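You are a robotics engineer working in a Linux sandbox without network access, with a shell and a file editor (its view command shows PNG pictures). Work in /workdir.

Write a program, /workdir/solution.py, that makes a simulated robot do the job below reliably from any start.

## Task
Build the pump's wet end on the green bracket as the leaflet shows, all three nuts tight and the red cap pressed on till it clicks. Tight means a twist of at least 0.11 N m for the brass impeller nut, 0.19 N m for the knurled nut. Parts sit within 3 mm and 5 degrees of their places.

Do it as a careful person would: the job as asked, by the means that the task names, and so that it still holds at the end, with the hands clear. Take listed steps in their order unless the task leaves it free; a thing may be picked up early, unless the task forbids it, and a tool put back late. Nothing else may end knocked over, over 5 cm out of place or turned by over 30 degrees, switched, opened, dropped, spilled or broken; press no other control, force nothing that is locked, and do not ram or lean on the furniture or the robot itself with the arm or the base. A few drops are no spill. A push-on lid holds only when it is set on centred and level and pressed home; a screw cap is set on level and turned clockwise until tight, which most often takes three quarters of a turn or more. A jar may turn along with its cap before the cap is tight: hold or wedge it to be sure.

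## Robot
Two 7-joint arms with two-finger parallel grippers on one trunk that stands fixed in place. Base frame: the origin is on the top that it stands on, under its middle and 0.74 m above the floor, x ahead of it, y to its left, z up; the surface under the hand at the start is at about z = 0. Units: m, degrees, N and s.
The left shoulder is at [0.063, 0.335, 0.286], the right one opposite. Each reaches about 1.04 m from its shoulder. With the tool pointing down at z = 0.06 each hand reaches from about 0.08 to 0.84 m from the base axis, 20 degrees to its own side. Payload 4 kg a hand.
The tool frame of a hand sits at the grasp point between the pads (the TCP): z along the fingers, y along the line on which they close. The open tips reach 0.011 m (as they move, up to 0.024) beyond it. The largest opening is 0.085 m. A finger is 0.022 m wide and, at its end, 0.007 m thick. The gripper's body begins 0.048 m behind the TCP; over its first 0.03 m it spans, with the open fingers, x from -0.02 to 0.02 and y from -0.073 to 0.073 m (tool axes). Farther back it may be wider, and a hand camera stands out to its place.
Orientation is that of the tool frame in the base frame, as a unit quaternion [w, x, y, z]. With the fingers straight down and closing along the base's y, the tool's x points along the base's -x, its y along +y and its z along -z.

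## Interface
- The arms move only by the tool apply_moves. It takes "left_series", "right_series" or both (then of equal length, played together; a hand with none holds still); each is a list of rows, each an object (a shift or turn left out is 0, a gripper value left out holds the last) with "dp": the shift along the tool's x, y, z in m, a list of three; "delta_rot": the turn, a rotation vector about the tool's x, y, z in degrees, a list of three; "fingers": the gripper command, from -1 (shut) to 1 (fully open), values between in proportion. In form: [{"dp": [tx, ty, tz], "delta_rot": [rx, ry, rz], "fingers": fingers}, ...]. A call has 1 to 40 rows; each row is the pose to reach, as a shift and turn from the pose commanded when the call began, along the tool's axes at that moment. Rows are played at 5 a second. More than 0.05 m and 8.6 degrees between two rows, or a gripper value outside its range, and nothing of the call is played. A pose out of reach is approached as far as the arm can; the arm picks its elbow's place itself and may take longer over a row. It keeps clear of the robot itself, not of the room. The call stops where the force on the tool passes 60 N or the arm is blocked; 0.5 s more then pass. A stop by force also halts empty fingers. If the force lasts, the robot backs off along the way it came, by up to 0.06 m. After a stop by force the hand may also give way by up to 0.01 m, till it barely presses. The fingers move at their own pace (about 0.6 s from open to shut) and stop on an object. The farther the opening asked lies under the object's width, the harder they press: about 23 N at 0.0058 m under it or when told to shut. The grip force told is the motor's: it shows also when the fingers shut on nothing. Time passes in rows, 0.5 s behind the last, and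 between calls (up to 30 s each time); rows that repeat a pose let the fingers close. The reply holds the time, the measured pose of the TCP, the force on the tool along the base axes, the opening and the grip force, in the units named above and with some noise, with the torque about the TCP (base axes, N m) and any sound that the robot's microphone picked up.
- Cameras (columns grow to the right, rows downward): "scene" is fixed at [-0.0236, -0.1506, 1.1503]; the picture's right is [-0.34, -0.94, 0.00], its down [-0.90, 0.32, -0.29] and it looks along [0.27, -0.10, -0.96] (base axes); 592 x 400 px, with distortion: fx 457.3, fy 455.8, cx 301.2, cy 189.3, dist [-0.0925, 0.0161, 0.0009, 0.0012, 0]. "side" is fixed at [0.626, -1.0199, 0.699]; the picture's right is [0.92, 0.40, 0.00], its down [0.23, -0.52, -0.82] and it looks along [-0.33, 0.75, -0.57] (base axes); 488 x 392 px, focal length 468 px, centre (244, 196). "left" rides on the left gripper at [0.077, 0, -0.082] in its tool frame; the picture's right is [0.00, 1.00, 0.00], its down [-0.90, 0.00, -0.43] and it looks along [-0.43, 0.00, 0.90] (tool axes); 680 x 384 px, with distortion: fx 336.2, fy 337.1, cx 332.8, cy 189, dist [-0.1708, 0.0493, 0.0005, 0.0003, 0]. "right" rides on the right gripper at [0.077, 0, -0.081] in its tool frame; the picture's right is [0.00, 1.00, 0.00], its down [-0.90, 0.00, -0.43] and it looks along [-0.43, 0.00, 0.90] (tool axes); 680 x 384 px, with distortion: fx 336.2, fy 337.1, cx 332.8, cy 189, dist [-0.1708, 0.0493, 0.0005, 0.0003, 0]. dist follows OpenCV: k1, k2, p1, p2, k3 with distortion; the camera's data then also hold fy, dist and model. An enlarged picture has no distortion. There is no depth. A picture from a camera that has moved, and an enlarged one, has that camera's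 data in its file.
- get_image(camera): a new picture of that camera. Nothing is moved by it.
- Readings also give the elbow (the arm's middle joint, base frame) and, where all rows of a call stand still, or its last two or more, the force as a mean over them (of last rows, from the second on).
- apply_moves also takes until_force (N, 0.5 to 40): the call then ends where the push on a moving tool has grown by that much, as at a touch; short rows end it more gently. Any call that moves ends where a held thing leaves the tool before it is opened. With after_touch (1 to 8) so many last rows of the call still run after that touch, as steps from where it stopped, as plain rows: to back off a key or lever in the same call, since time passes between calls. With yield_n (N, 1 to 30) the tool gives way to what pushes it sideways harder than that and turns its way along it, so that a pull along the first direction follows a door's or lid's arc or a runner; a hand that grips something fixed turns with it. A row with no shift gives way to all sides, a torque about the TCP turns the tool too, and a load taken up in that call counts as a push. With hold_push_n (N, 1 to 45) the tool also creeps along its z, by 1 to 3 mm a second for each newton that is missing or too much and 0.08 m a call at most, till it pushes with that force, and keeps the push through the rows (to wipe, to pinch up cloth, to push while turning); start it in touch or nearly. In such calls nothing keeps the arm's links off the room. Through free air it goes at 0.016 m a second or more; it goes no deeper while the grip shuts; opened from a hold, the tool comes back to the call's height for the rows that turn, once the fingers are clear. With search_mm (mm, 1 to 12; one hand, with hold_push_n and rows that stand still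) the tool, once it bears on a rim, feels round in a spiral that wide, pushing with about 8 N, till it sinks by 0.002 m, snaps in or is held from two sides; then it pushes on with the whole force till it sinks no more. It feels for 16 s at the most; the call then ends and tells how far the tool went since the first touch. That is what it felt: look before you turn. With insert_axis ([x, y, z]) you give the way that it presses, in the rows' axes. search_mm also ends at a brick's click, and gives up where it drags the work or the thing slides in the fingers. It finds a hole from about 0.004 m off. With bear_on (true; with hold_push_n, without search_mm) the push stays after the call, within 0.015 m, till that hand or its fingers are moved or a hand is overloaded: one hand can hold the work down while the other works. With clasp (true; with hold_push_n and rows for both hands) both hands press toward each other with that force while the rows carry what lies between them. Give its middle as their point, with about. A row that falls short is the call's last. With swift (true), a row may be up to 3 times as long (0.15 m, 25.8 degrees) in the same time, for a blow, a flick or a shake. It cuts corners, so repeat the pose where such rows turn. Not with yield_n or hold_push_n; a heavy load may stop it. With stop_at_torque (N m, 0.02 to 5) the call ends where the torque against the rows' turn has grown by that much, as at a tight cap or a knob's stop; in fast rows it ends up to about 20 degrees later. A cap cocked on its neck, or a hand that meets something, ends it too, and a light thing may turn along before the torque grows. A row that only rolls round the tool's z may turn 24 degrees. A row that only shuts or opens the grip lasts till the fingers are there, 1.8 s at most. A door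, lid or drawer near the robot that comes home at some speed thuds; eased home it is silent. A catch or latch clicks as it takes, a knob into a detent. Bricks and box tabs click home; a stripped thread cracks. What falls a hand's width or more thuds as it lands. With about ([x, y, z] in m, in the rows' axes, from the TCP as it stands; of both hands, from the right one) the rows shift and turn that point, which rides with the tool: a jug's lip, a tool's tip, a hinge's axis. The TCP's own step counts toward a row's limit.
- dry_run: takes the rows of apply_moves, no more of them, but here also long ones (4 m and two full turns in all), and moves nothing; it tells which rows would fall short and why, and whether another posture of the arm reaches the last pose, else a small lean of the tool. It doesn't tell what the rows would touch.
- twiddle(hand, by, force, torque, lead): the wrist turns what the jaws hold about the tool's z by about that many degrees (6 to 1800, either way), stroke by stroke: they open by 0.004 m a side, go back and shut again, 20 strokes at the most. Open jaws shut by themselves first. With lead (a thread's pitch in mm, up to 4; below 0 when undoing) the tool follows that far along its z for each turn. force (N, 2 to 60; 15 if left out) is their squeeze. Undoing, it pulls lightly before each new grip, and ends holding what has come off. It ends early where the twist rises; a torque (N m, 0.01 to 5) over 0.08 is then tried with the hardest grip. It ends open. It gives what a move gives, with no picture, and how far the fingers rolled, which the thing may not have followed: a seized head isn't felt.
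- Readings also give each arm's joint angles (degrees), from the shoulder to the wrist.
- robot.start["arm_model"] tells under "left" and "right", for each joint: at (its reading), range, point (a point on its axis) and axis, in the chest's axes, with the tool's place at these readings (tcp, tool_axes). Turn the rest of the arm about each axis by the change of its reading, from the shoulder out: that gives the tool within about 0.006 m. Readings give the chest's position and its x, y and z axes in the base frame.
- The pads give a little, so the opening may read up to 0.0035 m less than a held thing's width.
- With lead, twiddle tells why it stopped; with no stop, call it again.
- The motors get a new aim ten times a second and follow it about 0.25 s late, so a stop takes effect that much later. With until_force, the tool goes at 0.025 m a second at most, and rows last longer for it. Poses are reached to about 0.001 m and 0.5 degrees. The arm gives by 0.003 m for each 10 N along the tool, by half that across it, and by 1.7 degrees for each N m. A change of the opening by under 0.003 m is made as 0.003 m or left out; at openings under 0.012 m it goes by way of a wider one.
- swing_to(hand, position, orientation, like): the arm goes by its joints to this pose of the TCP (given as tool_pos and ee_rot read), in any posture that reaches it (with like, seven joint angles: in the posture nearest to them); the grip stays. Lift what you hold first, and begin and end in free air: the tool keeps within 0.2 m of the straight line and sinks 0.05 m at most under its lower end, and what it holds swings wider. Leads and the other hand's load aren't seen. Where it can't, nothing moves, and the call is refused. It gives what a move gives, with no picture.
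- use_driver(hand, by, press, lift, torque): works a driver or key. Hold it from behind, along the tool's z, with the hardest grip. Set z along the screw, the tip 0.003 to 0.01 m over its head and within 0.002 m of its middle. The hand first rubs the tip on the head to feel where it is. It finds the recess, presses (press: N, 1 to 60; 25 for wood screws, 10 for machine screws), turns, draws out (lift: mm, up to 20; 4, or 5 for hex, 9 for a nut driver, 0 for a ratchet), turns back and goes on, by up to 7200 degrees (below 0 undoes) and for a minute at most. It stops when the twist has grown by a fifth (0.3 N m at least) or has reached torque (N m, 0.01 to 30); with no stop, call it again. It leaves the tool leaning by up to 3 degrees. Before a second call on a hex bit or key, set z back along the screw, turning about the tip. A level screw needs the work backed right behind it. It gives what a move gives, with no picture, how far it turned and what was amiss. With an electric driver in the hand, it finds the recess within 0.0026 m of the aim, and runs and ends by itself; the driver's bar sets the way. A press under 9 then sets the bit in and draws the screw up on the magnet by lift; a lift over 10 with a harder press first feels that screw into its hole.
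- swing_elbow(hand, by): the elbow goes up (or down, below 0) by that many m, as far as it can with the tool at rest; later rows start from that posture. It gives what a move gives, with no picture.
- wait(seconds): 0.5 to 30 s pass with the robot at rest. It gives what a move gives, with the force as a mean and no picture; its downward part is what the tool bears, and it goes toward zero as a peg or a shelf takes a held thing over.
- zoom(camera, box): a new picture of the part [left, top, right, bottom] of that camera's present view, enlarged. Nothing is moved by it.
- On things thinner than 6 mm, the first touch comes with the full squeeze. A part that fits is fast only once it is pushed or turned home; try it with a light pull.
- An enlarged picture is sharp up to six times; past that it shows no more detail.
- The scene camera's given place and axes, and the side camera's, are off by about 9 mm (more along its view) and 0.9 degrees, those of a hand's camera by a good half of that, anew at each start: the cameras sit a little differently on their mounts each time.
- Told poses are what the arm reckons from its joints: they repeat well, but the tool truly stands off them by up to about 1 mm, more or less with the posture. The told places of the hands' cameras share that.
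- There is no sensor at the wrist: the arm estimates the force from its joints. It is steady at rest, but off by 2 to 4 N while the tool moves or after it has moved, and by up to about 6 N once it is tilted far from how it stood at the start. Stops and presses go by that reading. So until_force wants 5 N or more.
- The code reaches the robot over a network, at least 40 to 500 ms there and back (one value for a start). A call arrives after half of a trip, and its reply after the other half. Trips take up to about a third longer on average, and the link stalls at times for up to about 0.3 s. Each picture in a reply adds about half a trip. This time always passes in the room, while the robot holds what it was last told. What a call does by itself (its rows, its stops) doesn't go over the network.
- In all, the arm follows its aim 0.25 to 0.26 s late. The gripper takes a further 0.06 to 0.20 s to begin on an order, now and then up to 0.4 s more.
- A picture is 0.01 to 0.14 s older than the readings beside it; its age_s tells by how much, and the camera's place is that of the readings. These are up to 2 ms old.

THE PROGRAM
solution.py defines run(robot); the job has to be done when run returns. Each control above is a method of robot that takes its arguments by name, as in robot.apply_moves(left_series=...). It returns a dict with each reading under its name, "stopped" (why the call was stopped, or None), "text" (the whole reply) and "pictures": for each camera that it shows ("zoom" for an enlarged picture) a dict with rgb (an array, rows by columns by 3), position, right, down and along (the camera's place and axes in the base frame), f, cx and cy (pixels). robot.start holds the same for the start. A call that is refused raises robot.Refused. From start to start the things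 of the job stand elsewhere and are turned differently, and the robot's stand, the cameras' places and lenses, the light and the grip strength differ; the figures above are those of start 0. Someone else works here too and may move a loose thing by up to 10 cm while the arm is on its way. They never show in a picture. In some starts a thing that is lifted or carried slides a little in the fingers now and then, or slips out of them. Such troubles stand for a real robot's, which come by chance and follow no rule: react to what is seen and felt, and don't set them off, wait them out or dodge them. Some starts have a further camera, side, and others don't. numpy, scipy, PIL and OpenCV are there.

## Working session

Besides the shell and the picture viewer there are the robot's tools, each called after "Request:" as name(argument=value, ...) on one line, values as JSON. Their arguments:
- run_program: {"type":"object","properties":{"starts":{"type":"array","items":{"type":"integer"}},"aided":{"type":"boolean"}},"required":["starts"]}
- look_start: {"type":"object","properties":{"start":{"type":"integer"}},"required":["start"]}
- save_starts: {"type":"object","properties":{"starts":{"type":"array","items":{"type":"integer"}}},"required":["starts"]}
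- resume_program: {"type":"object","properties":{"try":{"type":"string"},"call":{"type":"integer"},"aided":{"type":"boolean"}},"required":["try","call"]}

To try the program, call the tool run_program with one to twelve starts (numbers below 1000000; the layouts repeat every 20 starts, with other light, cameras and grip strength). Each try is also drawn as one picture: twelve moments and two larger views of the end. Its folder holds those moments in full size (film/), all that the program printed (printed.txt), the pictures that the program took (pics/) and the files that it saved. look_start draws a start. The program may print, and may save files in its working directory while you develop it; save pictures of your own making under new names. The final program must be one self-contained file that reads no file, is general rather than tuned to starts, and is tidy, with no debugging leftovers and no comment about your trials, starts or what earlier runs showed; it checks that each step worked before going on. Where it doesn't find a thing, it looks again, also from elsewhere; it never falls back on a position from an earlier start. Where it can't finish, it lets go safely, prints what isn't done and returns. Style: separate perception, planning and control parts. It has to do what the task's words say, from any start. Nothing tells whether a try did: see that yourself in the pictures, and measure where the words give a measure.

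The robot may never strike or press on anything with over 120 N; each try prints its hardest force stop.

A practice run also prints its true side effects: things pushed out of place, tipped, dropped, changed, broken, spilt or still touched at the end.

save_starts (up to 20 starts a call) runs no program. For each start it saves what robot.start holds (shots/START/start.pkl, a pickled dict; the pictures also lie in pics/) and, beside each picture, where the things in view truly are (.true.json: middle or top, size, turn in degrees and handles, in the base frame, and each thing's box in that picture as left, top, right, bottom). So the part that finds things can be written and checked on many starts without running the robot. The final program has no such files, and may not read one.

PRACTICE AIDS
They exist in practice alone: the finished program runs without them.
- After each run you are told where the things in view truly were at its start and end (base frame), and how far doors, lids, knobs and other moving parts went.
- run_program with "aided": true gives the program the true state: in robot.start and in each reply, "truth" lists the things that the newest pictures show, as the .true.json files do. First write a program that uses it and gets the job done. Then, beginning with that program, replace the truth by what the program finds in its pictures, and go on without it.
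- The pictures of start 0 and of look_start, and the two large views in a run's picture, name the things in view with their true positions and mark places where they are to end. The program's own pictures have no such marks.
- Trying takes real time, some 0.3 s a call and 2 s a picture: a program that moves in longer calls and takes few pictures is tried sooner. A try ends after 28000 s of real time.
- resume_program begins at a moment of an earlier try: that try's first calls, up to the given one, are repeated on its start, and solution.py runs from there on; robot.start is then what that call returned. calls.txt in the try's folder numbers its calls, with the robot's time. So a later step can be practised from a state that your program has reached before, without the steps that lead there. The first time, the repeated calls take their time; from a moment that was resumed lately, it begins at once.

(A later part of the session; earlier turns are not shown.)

```bash
cd /workdir && ls && wc -l src/* dev/*
```

```text
__pycache__
dev
pics
runs
shots
solution.py
src
start0
tmp
   191 src/a_geometry.py
   169 src/b_catalogue.py
   198 src/c_vision.py
   220 src/d_finding.py
   250 src/e_planning.py
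   157 src/f_hands.py
   183 src/g_crew.py
   197 src/h_job.py
    77 dev/base.py
     3 dev/build.sh
    15 dev/cal1.py
    41 dev/cal2.py
    41 dev/cal2b.py
    26 dev/cal3.py
    27 dev/cal4.py
    24 dev/cal5.py
     5 dev/cal6.py
    26 dev/cam.py
    24 dev/dbg.py
    28 dev/edge.py
    76 dev/foot.py
    21 dev/gather.py
    26 dev/ov.py
    26 dev/p1.py
    14 dev/p2.py
    25 dev/p3.py
    31 dev/p4.py
    99 dev/p5.py
    38 dev/p5run.py
    20 dev/t1.py
    14 dev/t2.py
    21 dev/t3.py
    15 dev/t4.py
     7 dev/truth.py
     8 dev/v1.py
  2343 total
```

```bash
cd /workdir && cat src/a_geometry.py src/b_catalogue.py
```

```text
"""Builds the pump's wet end on the green bracket, in the order that the leaflet gives.

The file has five parts: geometry, the catalogue of parts, perception, planning and control.
Lengths are in metres and angles in degrees, unless a name or a comment says otherwise.
"""
from dataclasses import dataclass
from functools import lru_cache
from itertools import product

import cv2
import numpy as np
from scipy.optimize import least_squares
from scipy.spatial.transform import Rotation

MM = 0.001
UP = np.array([0.0, 0.0, 1.0])
SIDES = ("left", "right")


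# ======================================================================================
# Geometry
# ======================================================================================

def wrap(angle, period=360.0):
    """The equivalent angle that is nearest to zero."""
    return (angle + period / 2) % period - period / 2


def heading(vector):
    return float(np.degrees(np.arctan2(vector[1], vector[0])))


def direction(angle):
    return np.array([np.cos(np.radians(angle)), np.sin(np.radians(angle)), 0.0])


def turn(rotvec):
    """The matrix of a rotation vector in degrees."""
    return cv2.Rodrigues(np.radians(np.asarray(rotvec, float)))[0]


def rotvec_of(matrix):
    return Rotation.from_matrix(matrix).as_rotvec(degrees=True)


def nearest_rotation(matrix):
    u, _, vt = np.linalg.svd(np.asarray(matrix, float))
    return u @ vt


def length(vector):
    return float(np.linalg.norm(vector))


class Pose:
    """A frame: its origin p and its axes, the columns of R."""

    def __init__(self, p=(0.0, 0.0, 0.0), R=np.eye(3)):
        self.p, self.R = np.array(p, float), np.array(R, float)

    @staticmethod
    def upright(p, yaw=0.0):
        return Pose(p, turn(UP * yaw))

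    @staticmethod
    def tool(p, yaw, lean=0.0):
        """A tool that points down, its camera behind it as seen along yaw, leaning about its closing line."""
        return Pose(p, turn(UP * yaw) @ turn([0, 180 + lean, 0]))

    def __matmul__(self, other):
        return Pose(self.p + self.R @ other.p, self.R @ other.R)

    def inverse(self):
        return Pose(-self.R.T @ self.p, self.R.T)

    def out(self, points):
        """Points of this frame, given in its parent."""
        return np.asarray(points, float) @ self.R.T + self.p

    def into(self, points):
        """Points of the parent, given in this frame."""
        return (np.asarray(points, float) - self.p) @ self.R

    def shifted(self, by):
        return Pose(self.p + by, self.R)

    def at_height(self, z):
        return Pose([self.p[0], self.p[1], z], self.R)

    def nudged(self, step):
        """Moved by three shifts (mm) and three turns (degrees) along its own axes."""
        return self @ Pose(np.asarray(step[:3]) * MM, turn(step[3:6]))

    @property
    def yaw(self):
        return heading(self.R[:, 1]) - 90.0

    @property
    def tilt(self):
        return float(np.degrees(np.arccos(np.clip(self.R[2, 2], -1, 1))))


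def box_points(low, high, spacing=np.inf):
    """A grid of points that fills a box; only its corners if no spacing is given."""
    axes = [np.linspace(a, b, max(2, int(np.ceil(abs(b - a) / spacing)) + 1)) for a, b in zip(low, high)]
    return np.stack(np.meshgrid(*axes), -1).reshape(-1, 3)


def ring_points(radius, height, count=24):
    return np.array([direction(360 * i / count) * radius + UP * height for i in range(count)])


class Shape:
    """The edges that a thing shows to a camera and the upright tubes that make its body (given in mm)."""

    def __init__(self):
        self.points, self.tangents = np.zeros((0, 3)), np.zeros((0, 3))
        self.flanks, self.tubes = [], []

    def _add(self, points, tangents):
        self.points = np.vstack([self.points, points * MM])
        self.tangents = np.vstack([self.tangents, tangents])
        return self

    def arc(self, r, z, start, end, at=(0, 0)):
        count = int(np.clip(r * 4, 24, 72) * (end - start) / 360)
        a = np.radians(start + (np.arange(count) + 0.5) * (end - start) / count)
        return self._add(np.c_[at[0] + r * np.cos(a), at[1] + r * np.sin(a), np.full(count, z)],
                         np.c_[-np.sin(a), np.cos(a), np.zeros(count)])

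    def circle(self, r, z, at=(0, 0)):
        return self.arc(r, z, 0, 360, at)

    def line(self, a, b, count):
        a, b = np.array(a, float), np.array(b, float)
        share = (np.arange(count)[:, None] + 1) / (count + 1)
        return self._add(a + share * (b - a), np.tile((b - a) / length(b - a), (count, 1)))

    def hexagon(self, across_flats, z, count=6):
        """A regular hexagon with a corner on the x axis."""
        corners = [direction(60 * i) * across_flats / np.sqrt(3) + UP * z for i in range(7)]
        for a, b in zip(corners, corners[1:]):
            self.line(a, b, count)
        return self

    def flank(self, r, z0, z1, count, at=(0, 0)):
        """The two outlines of an upright cylinder."""
        self.flanks.append((np.array(at) * MM, r * MM, np.linspace(z0, z1, count) * MM))
        return self

    def tube(self, inner, outer, z0, z1, at=(0, 0)):
        self.tubes.append(np.array([*at, inner, outer, z0, z1]) * MM)
        return self

    def among(self, others):
        """The same edges, hidden also by other shapes, each given with its upright pose in this one's frame."""
        shape = Shape()
        shape.points, shape.tangents, shape.flanks = self.points, self.tangents, self.flanks
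        shape.tubes = self.tubes + [np.r_[pose.out([*tube[:2], 0])[:2], tube[2:4], tube[4:] + pose.p[2]]
                                    for other, pose in others for tube in other.tubes]
        return shape

    def hides(self, points, eye, margin=0.3 * MM):
        """Whether the body stands between each point and the eye."""
        ray = eye - points
        rise = np.where(np.abs(ray[:, 2]) < 1e-9, 1e-9, ray[:, 2])
        flat = ray[:, :2]
        hidden = np.zeros(len(points), bool)
        for x, y, inner, outer, z0, z1 in self.tubes:
            span = np.clip([(z0 + margin - points[:, 2]) / rise, (z1 - margin - points[:, 2]) / rise], 0, 1)
            first, last = span.min(0), span.max(0)
            start = points[:, :2] - [x, y]
            closest = np.clip(-(start * flat).sum(1) / ((flat ** 2).sum(1) + 1e-12), first, last)
            near, at_first, at_last = (np.linalg.norm(start + flat * t[:, None], axis=1) for t in (closest, first, last))
            in_wall = np.maximum(at_first, at_last) > inner + margin if inner else True
            hidden |= (last > first) & (near < outer - margin) & in_wall
        return hidden

    def edges_seen_from(self, eye):
        points, tangents = [self.points], [self.tangents]
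        for at, r, heights in self.flanks:
            toward = eye[:2] - at
            spread = np.degrees(np.arccos(min(1.0, r / max(length(toward), 1e-9))))
            for angle in (heading(toward) - spread, heading(toward) + spread):
                points.append(np.r_[at, 0] + direction(angle) * r + heights[:, None] * UP)
                tangents.append(np.tile(UP, (len(heights), 1)))
        points, tangents = np.vstack(points), np.vstack(tangents)
        seen = ~self.hides(points, eye)
        return points[seen], tangents[seen]


# ======================================================================================
# Catalogue: the parts, the bracket and the gripper
# ======================================================================================

@dataclass(frozen=True, eq=False)
class Kind:
    """A kind of part. Its frame stands under its middle, at its foot."""
    name: str
    shape: Shape
    rings: tuple         # (radius, height) of the circles that give it away from afar
    face: tuple          # (radius, height) of a ring on its top that shows its colour
    colour: str
    radius: float
    height: float
    grip_width: float
    grip_level: float    # how far above its foot the finger tips end
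    period: float = 0.0  # the turn after which it fits again; 0 if it is round

    @property
    def pillars(self):
        """Its body as upright cylinders: x, y, radius and top."""
        return [(x, y, outer, top) for x, y, _, outer, _, top in self.shape.tubes]

    @property
    def hull(self):
        """Points all round its body."""
        return np.vstack([ring_points(outer, z, 12) + [x, y, 0] for x, y, _, outer, *ends in self.shape.tubes for z in ends])


def metres(*values):
    return tuple(np.array(values) * MM)


STUD_OFFSET = 52 * MM
STUD_TOP = 130 * MM
SHAFT_TOP = 136 * MM


def cover_shape():
    shape = Shape().circle(12.7, 54).circle(17, 53.4).circle(30, 13.5).tube(12.7, 17, 0, 54).tube(12.7, 30, 0, 13.5)
    for sign in (1, -1):
        ear = (52 * sign, 0)
        shape.circle(3.7, 16, ear).arc(11, 15.5, 90 - 90 * sign - 115, 90 - 90 * sign + 115, ear)
        shape.tube(3.7, 11, 6, 15.5, ear).tube(0, 9, 6, 14.5, (37 * sign, 0))
        for y in (9, -9):
            shape.line((30 * sign, y, 14.5), (45 * sign, y, 14.5), 6)
    return shape.flank(17, 20, 50, 6)


def brass_nut_shape():
    shape = Shape().hexagon(16, 12).hexagon(16, 0).circle(7.4, 14).tube(0, 8, 0, 12).tube(0, 7.4, 12, 14)
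    for i in range(6):
        corner = direction(60 * i) * 16 / np.sqrt(3)
        shape.line(corner, corner + UP * 12, 4)
    return shape


def knurled_nut_shape():
    """The flat lands of its 24 teeth, on the top face, under the chamfer and at the lower end."""
    shape = Shape().tube(0, 11.6, 5, 17).tube(0, 12.3, 5, 16).tube(0, 7, 0, 5)
    for r, z in ((11.6, 17), (12.45, 16), (12.45, 5)):
        for tooth in range(0, 360, 15):
            shape.line(direction(tooth - 3.75) * r + UP * z, direction(tooth + 3.75) * r + UP * z, 2)
    return shape


def bracket_shape():
    """The bracket on its plate. Its x axis runs through the studs, and the brass outlet points along its -y."""
    shape = Shape().circle(39.3, 33.8).circle(46.3, 12.4).circle(23, 36).circle(3, 136).circle(4, 134.3)
    shape.tube(0, 39.3, 12, 33.8).tube(0, 46.3, 9, 12.4).tube(0, 5.5, 34, 124).tube(0, 4, 124, 134.3)
    corners = [(89.3, 59.3, 9.4), (-89.3, 59.3, 9.4), (-89.3, -59.3, 9.4), (89.3, -59.3, 9.4)]
    for a, b in zip(corners, corners[1:] + corners[:1]):
        shape.line(a, b, 30)
    for stud in ((52, 0), (-52, 0)):
        shape.flank(3, 45, 126, 16, stud).circle(1.9, 130, stud).tube(0, 3, 30, 129, stud).tube(0, 12, 20, 32, stud)
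    return shape.flank(4, 126, 134, 5).tube(0, 13, 10, 34, (0, -48))


BRACKET = Kind("bracket", bracket_shape(), metres((39.3, 33.8), (24, 35)), metres(32, 34), "green", 108 * MM, SHAFT_TOP,
               0, 0, 360)
CERAMIC = Kind("ceramic seal ring",
               Shape().circle(6.5, 8.9).circle(13, 8.7).circle(13, 5).circle(13.1, 0).tube(6.4, 13, 0, 8.9),
               metres((6.5, 8.9), (13, 8.7)), metres(9.8, 9), "white", 13 * MM, 9 * MM, 26 * MM, 1.5 * MM)
SPRING = Kind("spring seal",
              Shape().circle(6.3, 16.5).circle(12, 16.4).circle(11.9, 0).tube(6.3, 11.9, 0, 16.5),
              metres((6.3, 16.5), (12, 16.4)), metres(9.3, 16.5), "steel", 12 * MM, 16.5 * MM, 24 * MM, 2 * MM)
CHAMBER = Kind("seal chamber",
               Shape().circle(22.6, 26.8).circle(30, 23.7).circle(30, 0).circle(26, 24).flank(30, 3, 21, 5)
               .tube(22.6, 30, 0, 23.7).tube(22.6, 25, 23, 26.8),
               metres((22.6, 26.8), (30, 23.7)), metres(28, 24), "steel", 30 * MM, 27 * MM, 60 * MM, 14 * MM)
IMPELLER = Kind("impeller",
                Shape().circle(9.5, 21.7).circle(21.9, 2).hexagon(10.6, 22).tube(5.3, 9.5, 0, 22).tube(5.3, 21.9, 0, 2),
                metres((9.5, 21.7), (21.9, 2)), metres(7.8, 22), "cream", 22 * MM, 22 * MM, 19 * MM, 11.5 * MM, 60)
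DIFFUSER = Kind("diffuser ring",
                Shape().circle(30, 21.9).circle(22.6, 24.7).circle(11.7, 15.9).circle(30, 0).flank(30, 3, 19, 5)
                .tube(22.6, 30, 0, 21.9).tube(22.6, 25, 21, 24.7),
                metres((30, 21.9), (11.7, 15.9)), metres(28, 22), "black", 30 * MM, 25 * MM, 60 * MM, 12.5 * MM)
BRASS_NUT = Kind("brass nut", brass_nut_shape(),
                 metres((7.4, 14), (8.6, 10)), metres(4.5, 15.5), "brass", 9.2 * MM, 16.5 * MM, 16 * MM, 2 * MM, 60)
COVER = Kind("inlet cover", cover_shape(),
             metres((12.7, 54), (30, 13.5)), metres(15, 54), "green", 63 * MM, 54 * MM, 34 * MM, 30 * MM, 180)
KNURLED_NUT = Kind("knurled nut", knurled_nut_shape(),
                   metres((11.8, 16.5), (12.2, 5)), metres(7, 17), "steel", 12.5 * MM, 17 * MM, 24.8 * MM, 8 * MM, 15)
CAP = Kind("red cap",
           Shape().circle(20.2, 14.3).circle(20.3, 0).flank(20.3, 2, 12, 4).tube(0, 20.2, 0, 14.3),
           metres((20.2, 14.3),), metres(12, 15), "red", 20.5 * MM, 15 * MM, 40.5 * MM, 3 * MM)

PARTS = (CERAMIC, SPRING, CHAMBER, IMPELLER, DIFFUSER, BRASS_NUT, COVER, KNURLED_NUT, CAP)


@dataclass(frozen=True, eq=False)
class Step:
    """A step of the leaflet: a part, and its seat in the bracket's frame."""
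    kind: Kind
    seat: Pose
    pitch: float = 0.0   # of a nut's thread, in mm
    torque: float = 0.0  # what a nut is tightened to, in N m


def seat_at(x, z, yaw=0.0):
    return Pose.upright([x * MM, 0, z * MM], yaw)


STEPS = (Step(CERAMIC, seat_at(0, 34)),
         Step(SPRING, seat_at(0, 43)),
         Step(CHAMBER, seat_at(0, 34)),
         Step(IMPELLER, seat_at(0, 59.5, 30)),
         Step(DIFFUSER, seat_at(0, 58)),
         Step(IMPELLER, seat_at(0, 81.5, 30)),
         Step(DIFFUSER, seat_at(0, 80)),
         Step(IMPELLER, seat_at(0, 103.5, 30)),
         Step(BRASS_NUT, seat_at(0, 125), pitch=1.25, torque=0.16),
         Step(COVER, seat_at(0, 102)),
         Step(KNURLED_NUT, seat_at(52, 118), pitch=1.0, torque=0.27),
         Step(KNURLED_NUT, seat_at(-52, 118), pitch=1.0, torque=0.27),
         Step(CAP, seat_at(0, 144)))

# The leaflet's frame stands under its middle, with x along its foot and y toward its back.
LEAFLET_SIZE = np.array([0.42, 0.193, 0.265])
CARTON_HEIGHT = 0.13
WALL_HEIGHT = 0.42
PLATE_SIZE = np.array([0.18, 0.12, 0.012])

FINGER_WIDTH = 22 * MM
WIDEST = 85 * MM
PALM_BEHIND_TCP = 48 * MM
HAND_BOXES = (((-0.02, -0.073, -0.078), (0.02, 0.073, -PALM_BEHIND_TCP)),  # the gripper's knuckles
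              ((-0.038, -0.045, -0.15), (0.038, 0.045, -0.078)),           # its body
              ((0.038, -0.03, -0.125), (0.115, 0.03, -0.065)),             # the camera
              ((0.038, -0.055, -0.2), (0.1, 0.055, -0.125)),               # the housing over it
              ((-0.04, -0.04, -0.35), (0.04, 0.04, -0.15)))                # the wrist


def tip_reach(opening):
    """How far the finger tips stand beyond the TCP; they swing back as they open."""
    return float(np.interp(opening, metres(0, 12, 26, 42, 60, 72, 85), metres(24.2, 24.2, 23.7, 22.2, 18.9, 15.7, 11.2)))


def finger_boxes(opening):
    """The pads and their links, as boxes (low corner, high corner) in the tool frame."""
    tip, half, boxes = tip_reach(opening), opening / 2, []
    for x, y0, y1, z0, z1 in ((FINGER_WIDTH / 2, half, half + 8 * MM, tip - 38 * MM, tip),
                              (8 * MM, half + 8 * MM, half + 14 * MM, tip - 38 * MM, tip - 6 * MM),
                              (14 * MM, half, half + 22 * MM, tip - 52 * MM, tip - 32 * MM),
                              (19 * MM, half, max(half + 30 * MM, 62 * MM), -PALM_BEHIND_TCP, tip - 44 * MM)):
        boxes += [((-x, sign * y0, z0), (x, sign * y1, z1)) for sign in (1, -1)]
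    return boxes
```

```bash
cd /workdir && cat src/c_vision.py src/d_finding.py
```

```text
# ======================================================================================
# Perception: pictures, and fitting shapes to their edges
# ======================================================================================

class Lens:
    """Maps points in a camera's frame to pixels."""

    def __init__(self, picture):
        self.focal = np.array([picture["f"], picture.get("fy", picture["f"])], float)
        self.centre = np.array([picture["cx"], picture["cy"]], float) - 0.5
        self.bend = np.array(picture.get("dist", np.zeros(5)), float)
        self.size = np.array(picture["rgb"].shape[1::-1])

    def pixels(self, points):
        depth = np.maximum(points[..., 2], 1e-3)
        x, y = np.clip(points[..., 0] / depth, -3, 3), np.clip(points[..., 1] / depth, -3, 3)
        if self.bend.any():
            k1, k2, p1, p2, k3 = self.bend
            r2 = np.minimum(x * x + y * y, 2.5)
            gain = 1 + r2 * (k1 + r2 * (k2 + r2 * k3))
            x, y = (x * gain + 2 * p1 * x * y + p2 * (r2 + 2 * x * x), y * gain + p1 * (r2 + 2 * y * y) + 2 * p2 * x * y)
        return np.stack([x, y], -1) * self.focal + self.centre

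    def holds(self, pixels, border=2):
        return ((pixels >= border) & (pixels <= self.size - 1 - border)).all(-1)


def told_camera(picture):
    return Pose(picture["position"], nearest_rotation(np.c_[picture["right"], picture["down"], picture["along"]]))


def sample(image, pixels):
    """The image's values at any array of pixel positions."""
    flat = pixels.reshape(-1, 2).astype(np.float32)
    count, width = len(flat), 1024
    flat = np.vstack([flat, np.zeros((width - count % width, 2), np.float32)]).reshape(-1, width, 2)
    values = cv2.remap(image, flat, None, cv2.INTER_LINEAR, borderMode=cv2.BORDER_REPLICATE)
    return values.reshape(-1, *image.shape[2:])[:count].reshape(*pixels.shape[:-1], *image.shape[2:])


def edge_field(tone, floor):
    """Per pixel, the direction of its edge as a doubled angle, of length 1 where the contrast is well over floor."""
    gx, gy = (cv2.Sobel(tone, cv2.CV_32F, *order, ksize=3, scale=1 / 8) for order in ((1, 0), (0, 1)))
    xx, xy, yy = (gx * gx).sum(-1), (gx * gy).sum(-1), (gy * gy).sum(-1)
    return np.dstack([xx - yy, 2 * xy]) / (xx + yy + floor ** 2)[..., None]


class View:
    """A picture with the pose of its camera, the pose of the tool that carried it, and what hides the scene."""

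    def __init__(self, picture, camera, tool=None):
        self.rgb, self.lens, self.camera, self.tool = picture["rgb"], Lens(picture), camera, tool
        self.clear = np.ones(self.rgb.shape[:2], np.uint8)
        self._tones, self._fields = {}, {}

    def pixels(self, points):
        return self.lens.pixels(self.camera.into(points))

    def scale(self, point):
        """Pixels to the metre at that point."""
        return self.lens.focal[0] / max(self.camera.into(point)[2], 1e-3)

    def cover(self, points):
        """Marks the picture as blocked inside the outline of these points."""
        ahead = points[self.camera.into(points)[:, 2] > 0.01]
        if len(ahead) >= 3:
            outline = cv2.convexHull(np.clip(self.pixels(ahead), -20000, 20000).astype(np.int32))
            cv2.fillConvexPoly(self.clear, outline, 0)

    def shows(self, pixels):
        return self.lens.holds(pixels) & (sample(self.clear, pixels) > 0)

    def colours(self, points):
        """The colours of those of the points that are in sight."""
        pixels = self.pixels(points)
        return sample(self.rgb, pixels)[self.shows(pixels)].astype(float)

    def tone(self, blur=1.0):
        """The smoothed picture, its shadows lifted so that edges count alike in light and dark."""
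        if blur not in self._tones:
            self._tones[blur] = cv2.GaussianBlur(16 * np.sqrt(self.rgb.astype(np.float32) + 4), (0, 0), blur)
        return self._tones[blur]

    def field(self, blur=1.0):
        if blur not in self._fields:
            self._fields[blur] = edge_field(self.tone(blur), 3.5 / blur)
        return self._fields[blur]

    def edges(self, shape, pose):
        """The shape's edge points that are in sight: in its own frame, as pixels, and their normals in the picture."""
        points, tangents = shape.edges_seen_from(pose.into(self.camera.p))
        pixels = self.pixels(pose.out(points))
        along = self.pixels(pose.out(points + tangents * 0.1 * MM)) - pixels
        along /= np.linalg.norm(along, axis=1, keepdims=True) + 1e-12
        seen = self.shows(pixels)
        return points[seen], pixels[seen], (along[:, ::-1] * [-1, 1])[seen]

    def agreement(self, pixels, normals, blur=1.0):
        """From 0 to 1: how clearly an edge with each normal runs through each pixel."""
        doubled = np.stack([normals[:, 0] ** 2 - normals[:, 1] ** 2, 2 * normals[:, 0] * normals[:, 1]], -1)
        return np.clip((sample(self.field(blur), pixels) * doubled).sum(-1), 0, 1) ** 3

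    def nearest_edges(self, pixels, normals, reach):
        """How far along each normal the likeliest edge lies (pixels), and a weight for it."""
        steps = np.arange(-np.ceil(reach) - 1.5, np.ceil(reach) + 1.6, 0.5)
        track = pixels[:, None] + normals[:, None] * steps[:, None]
        sideways = (normals[:, ::-1] * [-1, 1])[:, None]
        profile = sum(sample(self.tone(), track + sideways * k) for k in (-1.5, 0, 1.5)) / 3
        slope, steps = np.linalg.norm(profile[:, 2:] - profile[:, :-2], axis=-1), steps[1:-1]
        peak = (slope[:, 1:-1] >= slope[:, :-2]) & (slope[:, 1:-1] > slope[:, 2:])
        worth = peak * slope[:, 1:-1] / (slope[:, 1:-1] + 8) * np.exp(-(steps[1:-1] / reach) ** 2)
        rows, best = np.arange(len(pixels)), worth.argmax(1) + 1
        before, top, after = (slope[rows, best + k] for k in (-1, 0, 1))
        offset = steps[best] + 0.25 * np.clip((before - after) / np.minimum(before - 2 * top + after, -1e-6), -1, 1)
        return offset, (worth.max(1) > 0) * self.agreement(pixels + normals * offset[:, None], normals)


def match_score(views, shape, pose):
    """From 0 to 1: the share of the shape's edges in sight that the pictures bear out."""
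    scores = []
    for view in views:
        _, pixels, normals = view.edges(shape, pose)
        slack = max(0.6, 0.2 * MM * view.scale(pose.p))
        scores.append(np.max([view.agreement(pixels + normals * k * slack, normals) for k in (-1, 0, 1)], axis=0))
    scores = np.concatenate(scores)
    return float(scores.sum() / max(len(scores), 0.3 * len(shape.points) * len(views)))


def best_of(views, shape, pose, shifts, turns=(0.0,), grain=0.5 * MM):
    """The pose that fits best among the given shifts (parent frame) and turns about the shape's own axis."""
    best, best_score = pose, -1.0
    for angle in turns:
        turned, scores = pose.nudged([0, 0, 0, 0, 0, angle]), np.zeros(len(shifts))
        for view in views:
            points, _, normals = view.edges(shape, turned)
            if len(points):
                blur = max(1.0, round(0.6 * grain * view.scale(pose.p)))
                pixels = view.pixels(turned.out(points) + shifts[:, None])
                scores += (view.agreement(pixels, normals, blur) * view.shows(pixels)).mean(1)
        if scores.max() > best_score:
            best, best_score = turned.shifted(shifts[scores.argmax()]), scores.max()
    return best


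def shift_grid(span, step, axes=np.eye(3)[:2]):
    """Shifts of up to span along the two axes."""
    ticks = np.arange(-round(span / step), round(span / step) + 1) * step
    return np.stack(np.meshgrid(ticks, ticks), -1).reshape(-1, 2) @ axes


def refine(views, shape, pose, slack, reaches=(1.2, 0.6, 0.4)):
    """Draws the shape onto the nearest edges, looking as far as each reach (mm) in turn.

    slack says how far each of the pose's three shifts (mm) and turns (degrees) may be off; 0 holds one fixed.
    """
    slack = np.array(slack, float)
    free, step = np.flatnonzero(slack), np.zeros(6)
    for reach in reaches:
        pairs = []
        for view in views:
            points, pixels, normals = view.edges(shape, pose.nudged(step))
            if len(points):
                scale = view.scale(pose.p) * MM
                offset, weight = view.nearest_edges(pixels, normals, max(1.5, reach * scale))
                spread = max(0.5, scale * max(0.12, reach / 4))
                pairs.append((view, points, pixels + normals * offset[:, None], normals / spread, weight))
        if not pairs:
            break

        def misses(step):
            moved = pose.nudged(step)
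            return np.concatenate([((v.pixels(moved.out(p)) - goal) * n).sum(1) for v, p, goal, n, _ in pairs])

        weights, miss = np.concatenate([pair[-1] for pair in pairs]), misses(step)
        slopes = np.stack([(misses(step + 0.01 * np.eye(6)[i]) - miss) / 0.01 for i in free], 1)
        change = np.zeros(len(free))
        for _ in range(8):
            trust = 0.25 * weights / (1 + (miss + slopes @ change) ** 2)
            normal = slopes.T @ (slopes * trust[:, None]) + np.diag(slack[free] ** -2)
            change = -np.linalg.solve(normal, slopes.T @ (trust * miss) + step[free] / slack[free] ** 2)
        step[free] += change
    return pose.nudged(step)


def zoom_box(pixels, size, most=6.0):
    """The part of a picture, shaped like the whole, that holds these pixels and is enlarged so many times at most."""
    low, high = pixels.min(0), pixels.max(0)
    half = size / 2 * np.clip(((high - low) / size).max(), 1 / most, 1)
    middle = np.clip((low + high) / 2, half, size - half)
    return [int(round(value)) for value in (*(middle - half), *(middle + half))]


def tile_boxes(size, share=0.58):
    """Four overlapping parts that make up a picture."""
    (w, h), (x, y) = np.round(size * share), size - np.round(size * share)
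    return [[int(left), int(top), int(left + w), int(top + h)] for top in (0, y) for left in (0, x)]


# ======================================================================================
# Perception: finding the bracket, the parts and the furniture
# ======================================================================================

@dataclass(eq=False)
class Thing:
    kind: Kind
    pose: Pose
    score: float = 0.0


def has_colour(colours, name):
    """Which of the RGB values pass for the named colour, whatever the light."""
    r, g, b = np.moveaxis(np.asarray(colours, float) + 2, -1, 0)
    high, low = np.maximum(np.maximum(r, g), b), np.minimum(np.minimum(r, g), b)
    return {"green": lambda: (g > 1.13 * r) & (g > 0.95 * b) & (b > r),
            "red": lambda: (r > 1.35 * g) & (r > 1.35 * b) & (g < 1.3 * b),
            "brass": lambda: (r > 1.35 * b) & (g > 1.2 * b) & (r > 0.98 * g),
            "brown": lambda: (r > 1.45 * b) & (g > 1.15 * b) & (r > 1.17 * g) & (r < 1.65 * g) & (r > 35),
            "cream": lambda: (low > 105) & (high < 1.6 * low),
            "white": lambda: (low > 125) & (high < 1.3 * low),
            "black": lambda: (high < 125) & (high < 1.4 * low),
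            "steel": lambda: high < 1.35 * low}[name]()


def colour_share(view, kind, pose):
    colours = view.colours(pose.out(ring_points(*kind.face)))
    return float(has_colour(colours, kind.colour).mean()) if len(colours) >= 6 else 0.0


class TopView:
    """A picture laid out on a level plane, in which level circles are round and can be searched for."""
    HEIGHT = 16 * MM

    def __init__(self, view, spread=1.15):
        self.view, self.eye = view, view.camera.p
        far = spread * self.eye[2]
        ground = np.r_[self.eye[:2], self.HEIGHT] + shift_grid(far, far / 40)
        ground = ground[view.lens.holds(view.pixels(ground))]
        self.empty = len(ground) < 4
        if self.empty:
            return
        self.step = max(0.7 * MM, 0.9 / view.scale(ground.mean(0)))
        self.origin = ground[:, :2].min(0) - far / 40
        xs, ys = (np.arange(a, b, self.step) for a, b in zip(self.origin, ground[:, :2].max(0) + far / 40))
        pixels = view.pixels(np.stack(np.meshgrid(xs, ys, [self.HEIGHT]), -1)[:, :, 0])
        shown = cv2.erode(view.shows(pixels).astype(np.uint8), np.ones((3, 3), np.uint8))
        self.field = edge_field(sample(view.tone(0.8), pixels), 3.5) * shown[..., None]

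    def ring_scores(self, radius, height):
        """For each cell, how well a circle over it, at that height, is borne out."""
        grow = (self.eye[2] - self.HEIGHT) / (self.eye[2] - height)
        cells = radius * grow / self.step
        y, x = np.mgrid[-int(cells) - 2:int(cells) + 3, -int(cells) - 2:int(cells) + 3]
        band, angle = np.clip(1.2 - np.abs(np.hypot(x, y) - cells), 0, 1), 2 * np.arctan2(y, x)
        scores = sum(cv2.filter2D(self.field[..., i], -1, band * wave / band.sum(), borderType=cv2.BORDER_CONSTANT)
                     for i, wave in enumerate((np.cos(angle), np.sin(angle))))
        shift = (self.eye[:2] - self.origin) / self.step * (1 - grow)
        return cv2.warpAffine(scores, np.c_[np.eye(2) * grow, shift], scores.shape[::-1],
                              flags=cv2.INTER_LINEAR | cv2.WARP_INVERSE_MAP)

    def candidates(self, kind, least=0.3, most=5):
        """Where a part of this kind may stand, going by its circles and its colour."""
        if self.empty:
            return []
        scores = np.mean([self.ring_scores(*ring) for ring in kind.rings], axis=0)
        window = np.ones((int(kind.rings[0][0] / self.step) * 2 + 1,) * 2, np.uint8)
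        rows, columns = np.nonzero((scores > least) & (scores >= cv2.dilate(scores, window)))
        things = [Thing(kind, Pose([*(self.origin + self.step * np.array([c, r])), 0]), float(scores[r, c]))
                  for r, c in zip(rows, columns)]
        things = sorted(things, key=lambda thing: -thing.score)[:40]
        return [thing for thing in things if colour_share(self.view, kind, thing.pose) > 0.5][:most]


def fit_standing(views, kind, near, span=3 * MM):
    """The part, standing upright within span of a pose, as the pictures show it."""
    grain = max(0.4 * MM, span / 12, 0.7 / views[0].scale(near.p))
    pose = best_of(views, kind.shape, near, shift_grid(span, grain), grain=grain)
    if kind.period:
        turns = np.arange(0, kind.period, min(4.0, kind.period / 6))
        pose = best_of(views, kind.shape, pose, shift_grid(3 * grain, grain), turns, grain)
    pose = refine(views, kind.shape, pose, [2, 2, 0.7, 0, 0, 4 if kind.period else 0])
    return Thing(kind, pose, match_score(views, kind.shape, pose))


LOOK_ALIKES = ((CERAMIC, SPRING, KNURLED_NUT), (CHAMBER, DIFFUSER))


def recognise(view, guesses, span=4 * MM):
    """The part that stands where the guesses say, be it of their kinds or one that looks like them; or None."""
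    places = {guess.kind: guess.pose for guess in guesses[::-1]}
    for guess, family in product(guesses, LOOK_ALIKES):
        if guess.kind in family:
            places = {**dict.fromkeys(family, guess.pose), **places}
    fits = [fit_standing([view], kind, pose, span) for kind, pose in places.items()]
    fits = [fit for fit in fits if fit.score > 0.4 and colour_share(view, fit.kind, fit.pose) > 0.5]
    return max(fits, key=lambda fit: fit.score, default=None)


def fit_bracket(view, near):
    """The bracket near a place, or None. The brass outlet tells its front from its back."""
    grain = max(1.5 * MM, 1 / view.scale(near.p))
    pose = best_of([view], BRACKET.shape, near, shift_grid(2 * grain, grain), np.arange(0, 180, 2.0), 2 * grain)
    pose = refine([view], BRACKET.shape, pose, [5, 5, 10, 1, 1, 3], (4, 2, 1))
    pose = Pose.upright(pose.p * [1, 1, 0] + (view.camera.p - pose.p) * [1, 1, 0] * pose.p[2] / -view.camera.p[2], pose.yaw)
    outlet = box_points((-0.008, -0.056, 0.03), (0.008, -0.044, 0.03), 0.004)
    choices = [pose, pose.nudged([0, 0, 0, 0, 0, 180])]
    brass = [has_colour(view.colours(choice.out(outlet)), "brass").sum() / len(outlet) for choice in choices]
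    if max(brass) < 0.25 + min(brass):
        return None
    pose = choices[int(np.argmax(brass))]
    fitted = refine([view], BRACKET.shape, pose, [5, 5, 10, 1, 1, 3], (2, 1))
    return Thing(BRACKET, pose, match_score([view], BRACKET.shape, fitted))


def find_bracket(views):
    """The bracket's pose as the best of these views shows it, or None."""
    found = [fit_bracket(view, near.pose) for view in views for near in TopView(view).candidates(BRACKET, 0.2, 3)]
    found = [thing for thing in found if thing and thing.score > 0.35]
    return max(found, key=lambda thing: thing.score).pose if found else None


def fit_bracket_closely(view, shape, near, span):
    """The bracket within span of a pose, free to seem tilted and raised, as it does to a camera that sits askew."""
    pose = best_of([view], shape, near, shift_grid(span, span / 20), np.arange(-4, 5, 2), span / 15)
    pose = refine([view], shape, pose, [4, 4, 5, 1.5, 1.5, 2], (3, 2, 1.2, 0.6, 0.4))
    return Thing(BRACKET, pose, match_score([view], shape, pose))


def refit_bracket(view, shape, known):
    """The bracket's pose that puts the tip of its shaft where this view has it."""
    pose = refine([view], shape, known, [1, 1, 0.5, 0.2, 0.2, 0.3])
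    if match_score([view], shape, pose) < 0.35:
        return known
    return Pose.upright(pose.out(UP * SHAFT_TOP) * [1, 1, 0], pose.yaw)


def fit_held(view, thing):
    """A part in the fingers as the view shows it, given the pose in the tool frame that it had before."""
    kind, before = thing.kind, view.tool @ thing.pose
    pose = best_of([view], kind.shape, before, shift_grid(3 * MM, 0.4 * MM))
    pose = refine([view], kind.shape, pose, [2, 2, 1, 2, 2, 3 if kind.period else 0])
    return Thing(kind, view.tool.inverse() @ pose, match_score([view], kind.shape, pose))


def fit_seated(view, kind, seat, others):
    """A part at or above its seat as the view shows it; others are the things round it."""
    shape = kind.shape.among([(other.kind.shape, seat.inverse() @ other.pose) for other in others])
    heights = np.arange(-4, max(20, (SHAFT_TOP - seat.p[2]) / MM), 0.5)[:, None] * MM * UP
    turns = np.arange(0, kind.period, kind.period / 12) if kind in (BRASS_NUT, KNURLED_NUT) else (0.0,)
    pose = best_of([view], shape, seat, heights, turns, MM)
    pose = refine([view], shape, pose, [0.4, 0.4, 2, 1, 1, 3 if kind.period else 0])
    return Thing(kind, pose, match_score([view], shape, pose))


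def fit_leaflet(views, near, span, turns):
    """The leaflet near a pose, by its outline, which is brighter inside than outside; with a score from 0 to 1."""
    half, depth, top = LEAFLET_SIZE * [0.5, 0.5, 1]
    slope = np.array([0, 2 * depth, top]) / np.hypot(2 * depth, top)
    rim, inward = [], []
    for share in np.linspace(0.03, 0.97, 20):
        x, rise = half * (2 * share - 1), np.array([0, depth * (2 * share - 1), top * share])
        rim += [[x, -depth, 0], [x, depth, top], rise - [half, 0, 0], rise + [half, 0, 0]]
        inward += [slope, -slope, [1, 0, 0], [-1, 0, 0]]
    rim, inward = np.array(rim), np.array(inward) * 0.005
    step = max(0.003, span / 30)
    shifts, best, best_score = shift_grid(span, step, near.R.T[:2]), near, -1.0
    shifts = shifts[np.abs(shifts @ near.R[:, 1]) <= max(span / 2, 0.03)]
    greys = [view.tone().mean(-1) for view in views]
    for angle in turns:
        pose, total, count = near.nudged([0, 0, 0, 0, 0, angle]), 0.0, 0.0
        for view, grey in zip(views, greys):
            inside, outside = (view.pixels(pose.out(rim + sign * inward) + shifts[:, None]) for sign in (1, -1))
            shown = view.shows(inside) & view.shows(outside)
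            total = total + (np.tanh((sample(grey, inside) - sample(grey, outside)) / 30) * shown).sum(1)
            count = count + shown.sum(1)
        scores = total / np.maximum(count, len(rim) / 2)
        if scores.max() > best_score:
            best, best_score = pose.shifted(shifts[scores.argmax()]), float(scores.max())
    return best, best_score


def carton_cells(views, leaflet, step=0.03):
    """Cells of the bench (x, y) along the wall that are brown in the pictures that show them."""
    cells = leaflet.out(box_points((-0.9, -0.2, 0.06), (0.9, 0.1, 0.06), step)[::2])
    brown, other = np.zeros(len(cells), int), np.zeros(len(cells), int)
    for view in views:
        mask = has_colour(cv2.blur(view.rgb, (3, 3)), "brown").astype(np.uint8)
        mask = cv2.morphologyEx(mask, cv2.MORPH_OPEN, np.ones((9, 9), np.uint8))
        mask = cv2.morphologyEx(mask, cv2.MORPH_CLOSE, np.ones((15, 15), np.uint8))
        filled = np.zeros_like(mask)
        for outline in cv2.findContours(mask, cv2.RETR_EXTERNAL, cv2.CHAIN_APPROX_SIMPLE)[0]:
            if cv2.contourArea(outline) > 900:
                cv2.fillConvexPoly(filled, cv2.convexHull(outline), 1)
        pixels = view.pixels(cells)
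        shown, hit = view.shows(pixels), sample(filled, pixels) > 0
        brown += shown & hit
        other += shown & ~hit
    return cells[(brown > 0) & (brown >= other), :2]


def solve_mount(sightings, bracket):
    """How a hand's camera truly sits, and where that hand finds the bracket.

    Each sighting is the camera's told pose and the bracket's pose in the camera's frame.
    """
    marks = box_points((-0.05, -0.04, 0.02), (0.05, 0.04, 0.12))

    def unpack(x):
        return Pose().nudged(x[:6]), bracket.nudged([*x[6:9], 0, 0, x[9]])

    def misses(x):
        mount, place = unpack(x)
        gaps = [((told @ mount @ seen).out(marks) - place.out(marks)).ravel() / MM for told, seen in sightings]
        return np.concatenate(gaps + [x[:3] / 10, x[3:6] / 1.5, [place.p[2] / (0.5 * MM)]])

    answer = least_squares(misses, np.zeros(10))
    return *unpack(answer.x), float(np.sqrt(np.mean(answer.fun ** 2))) * MM
```

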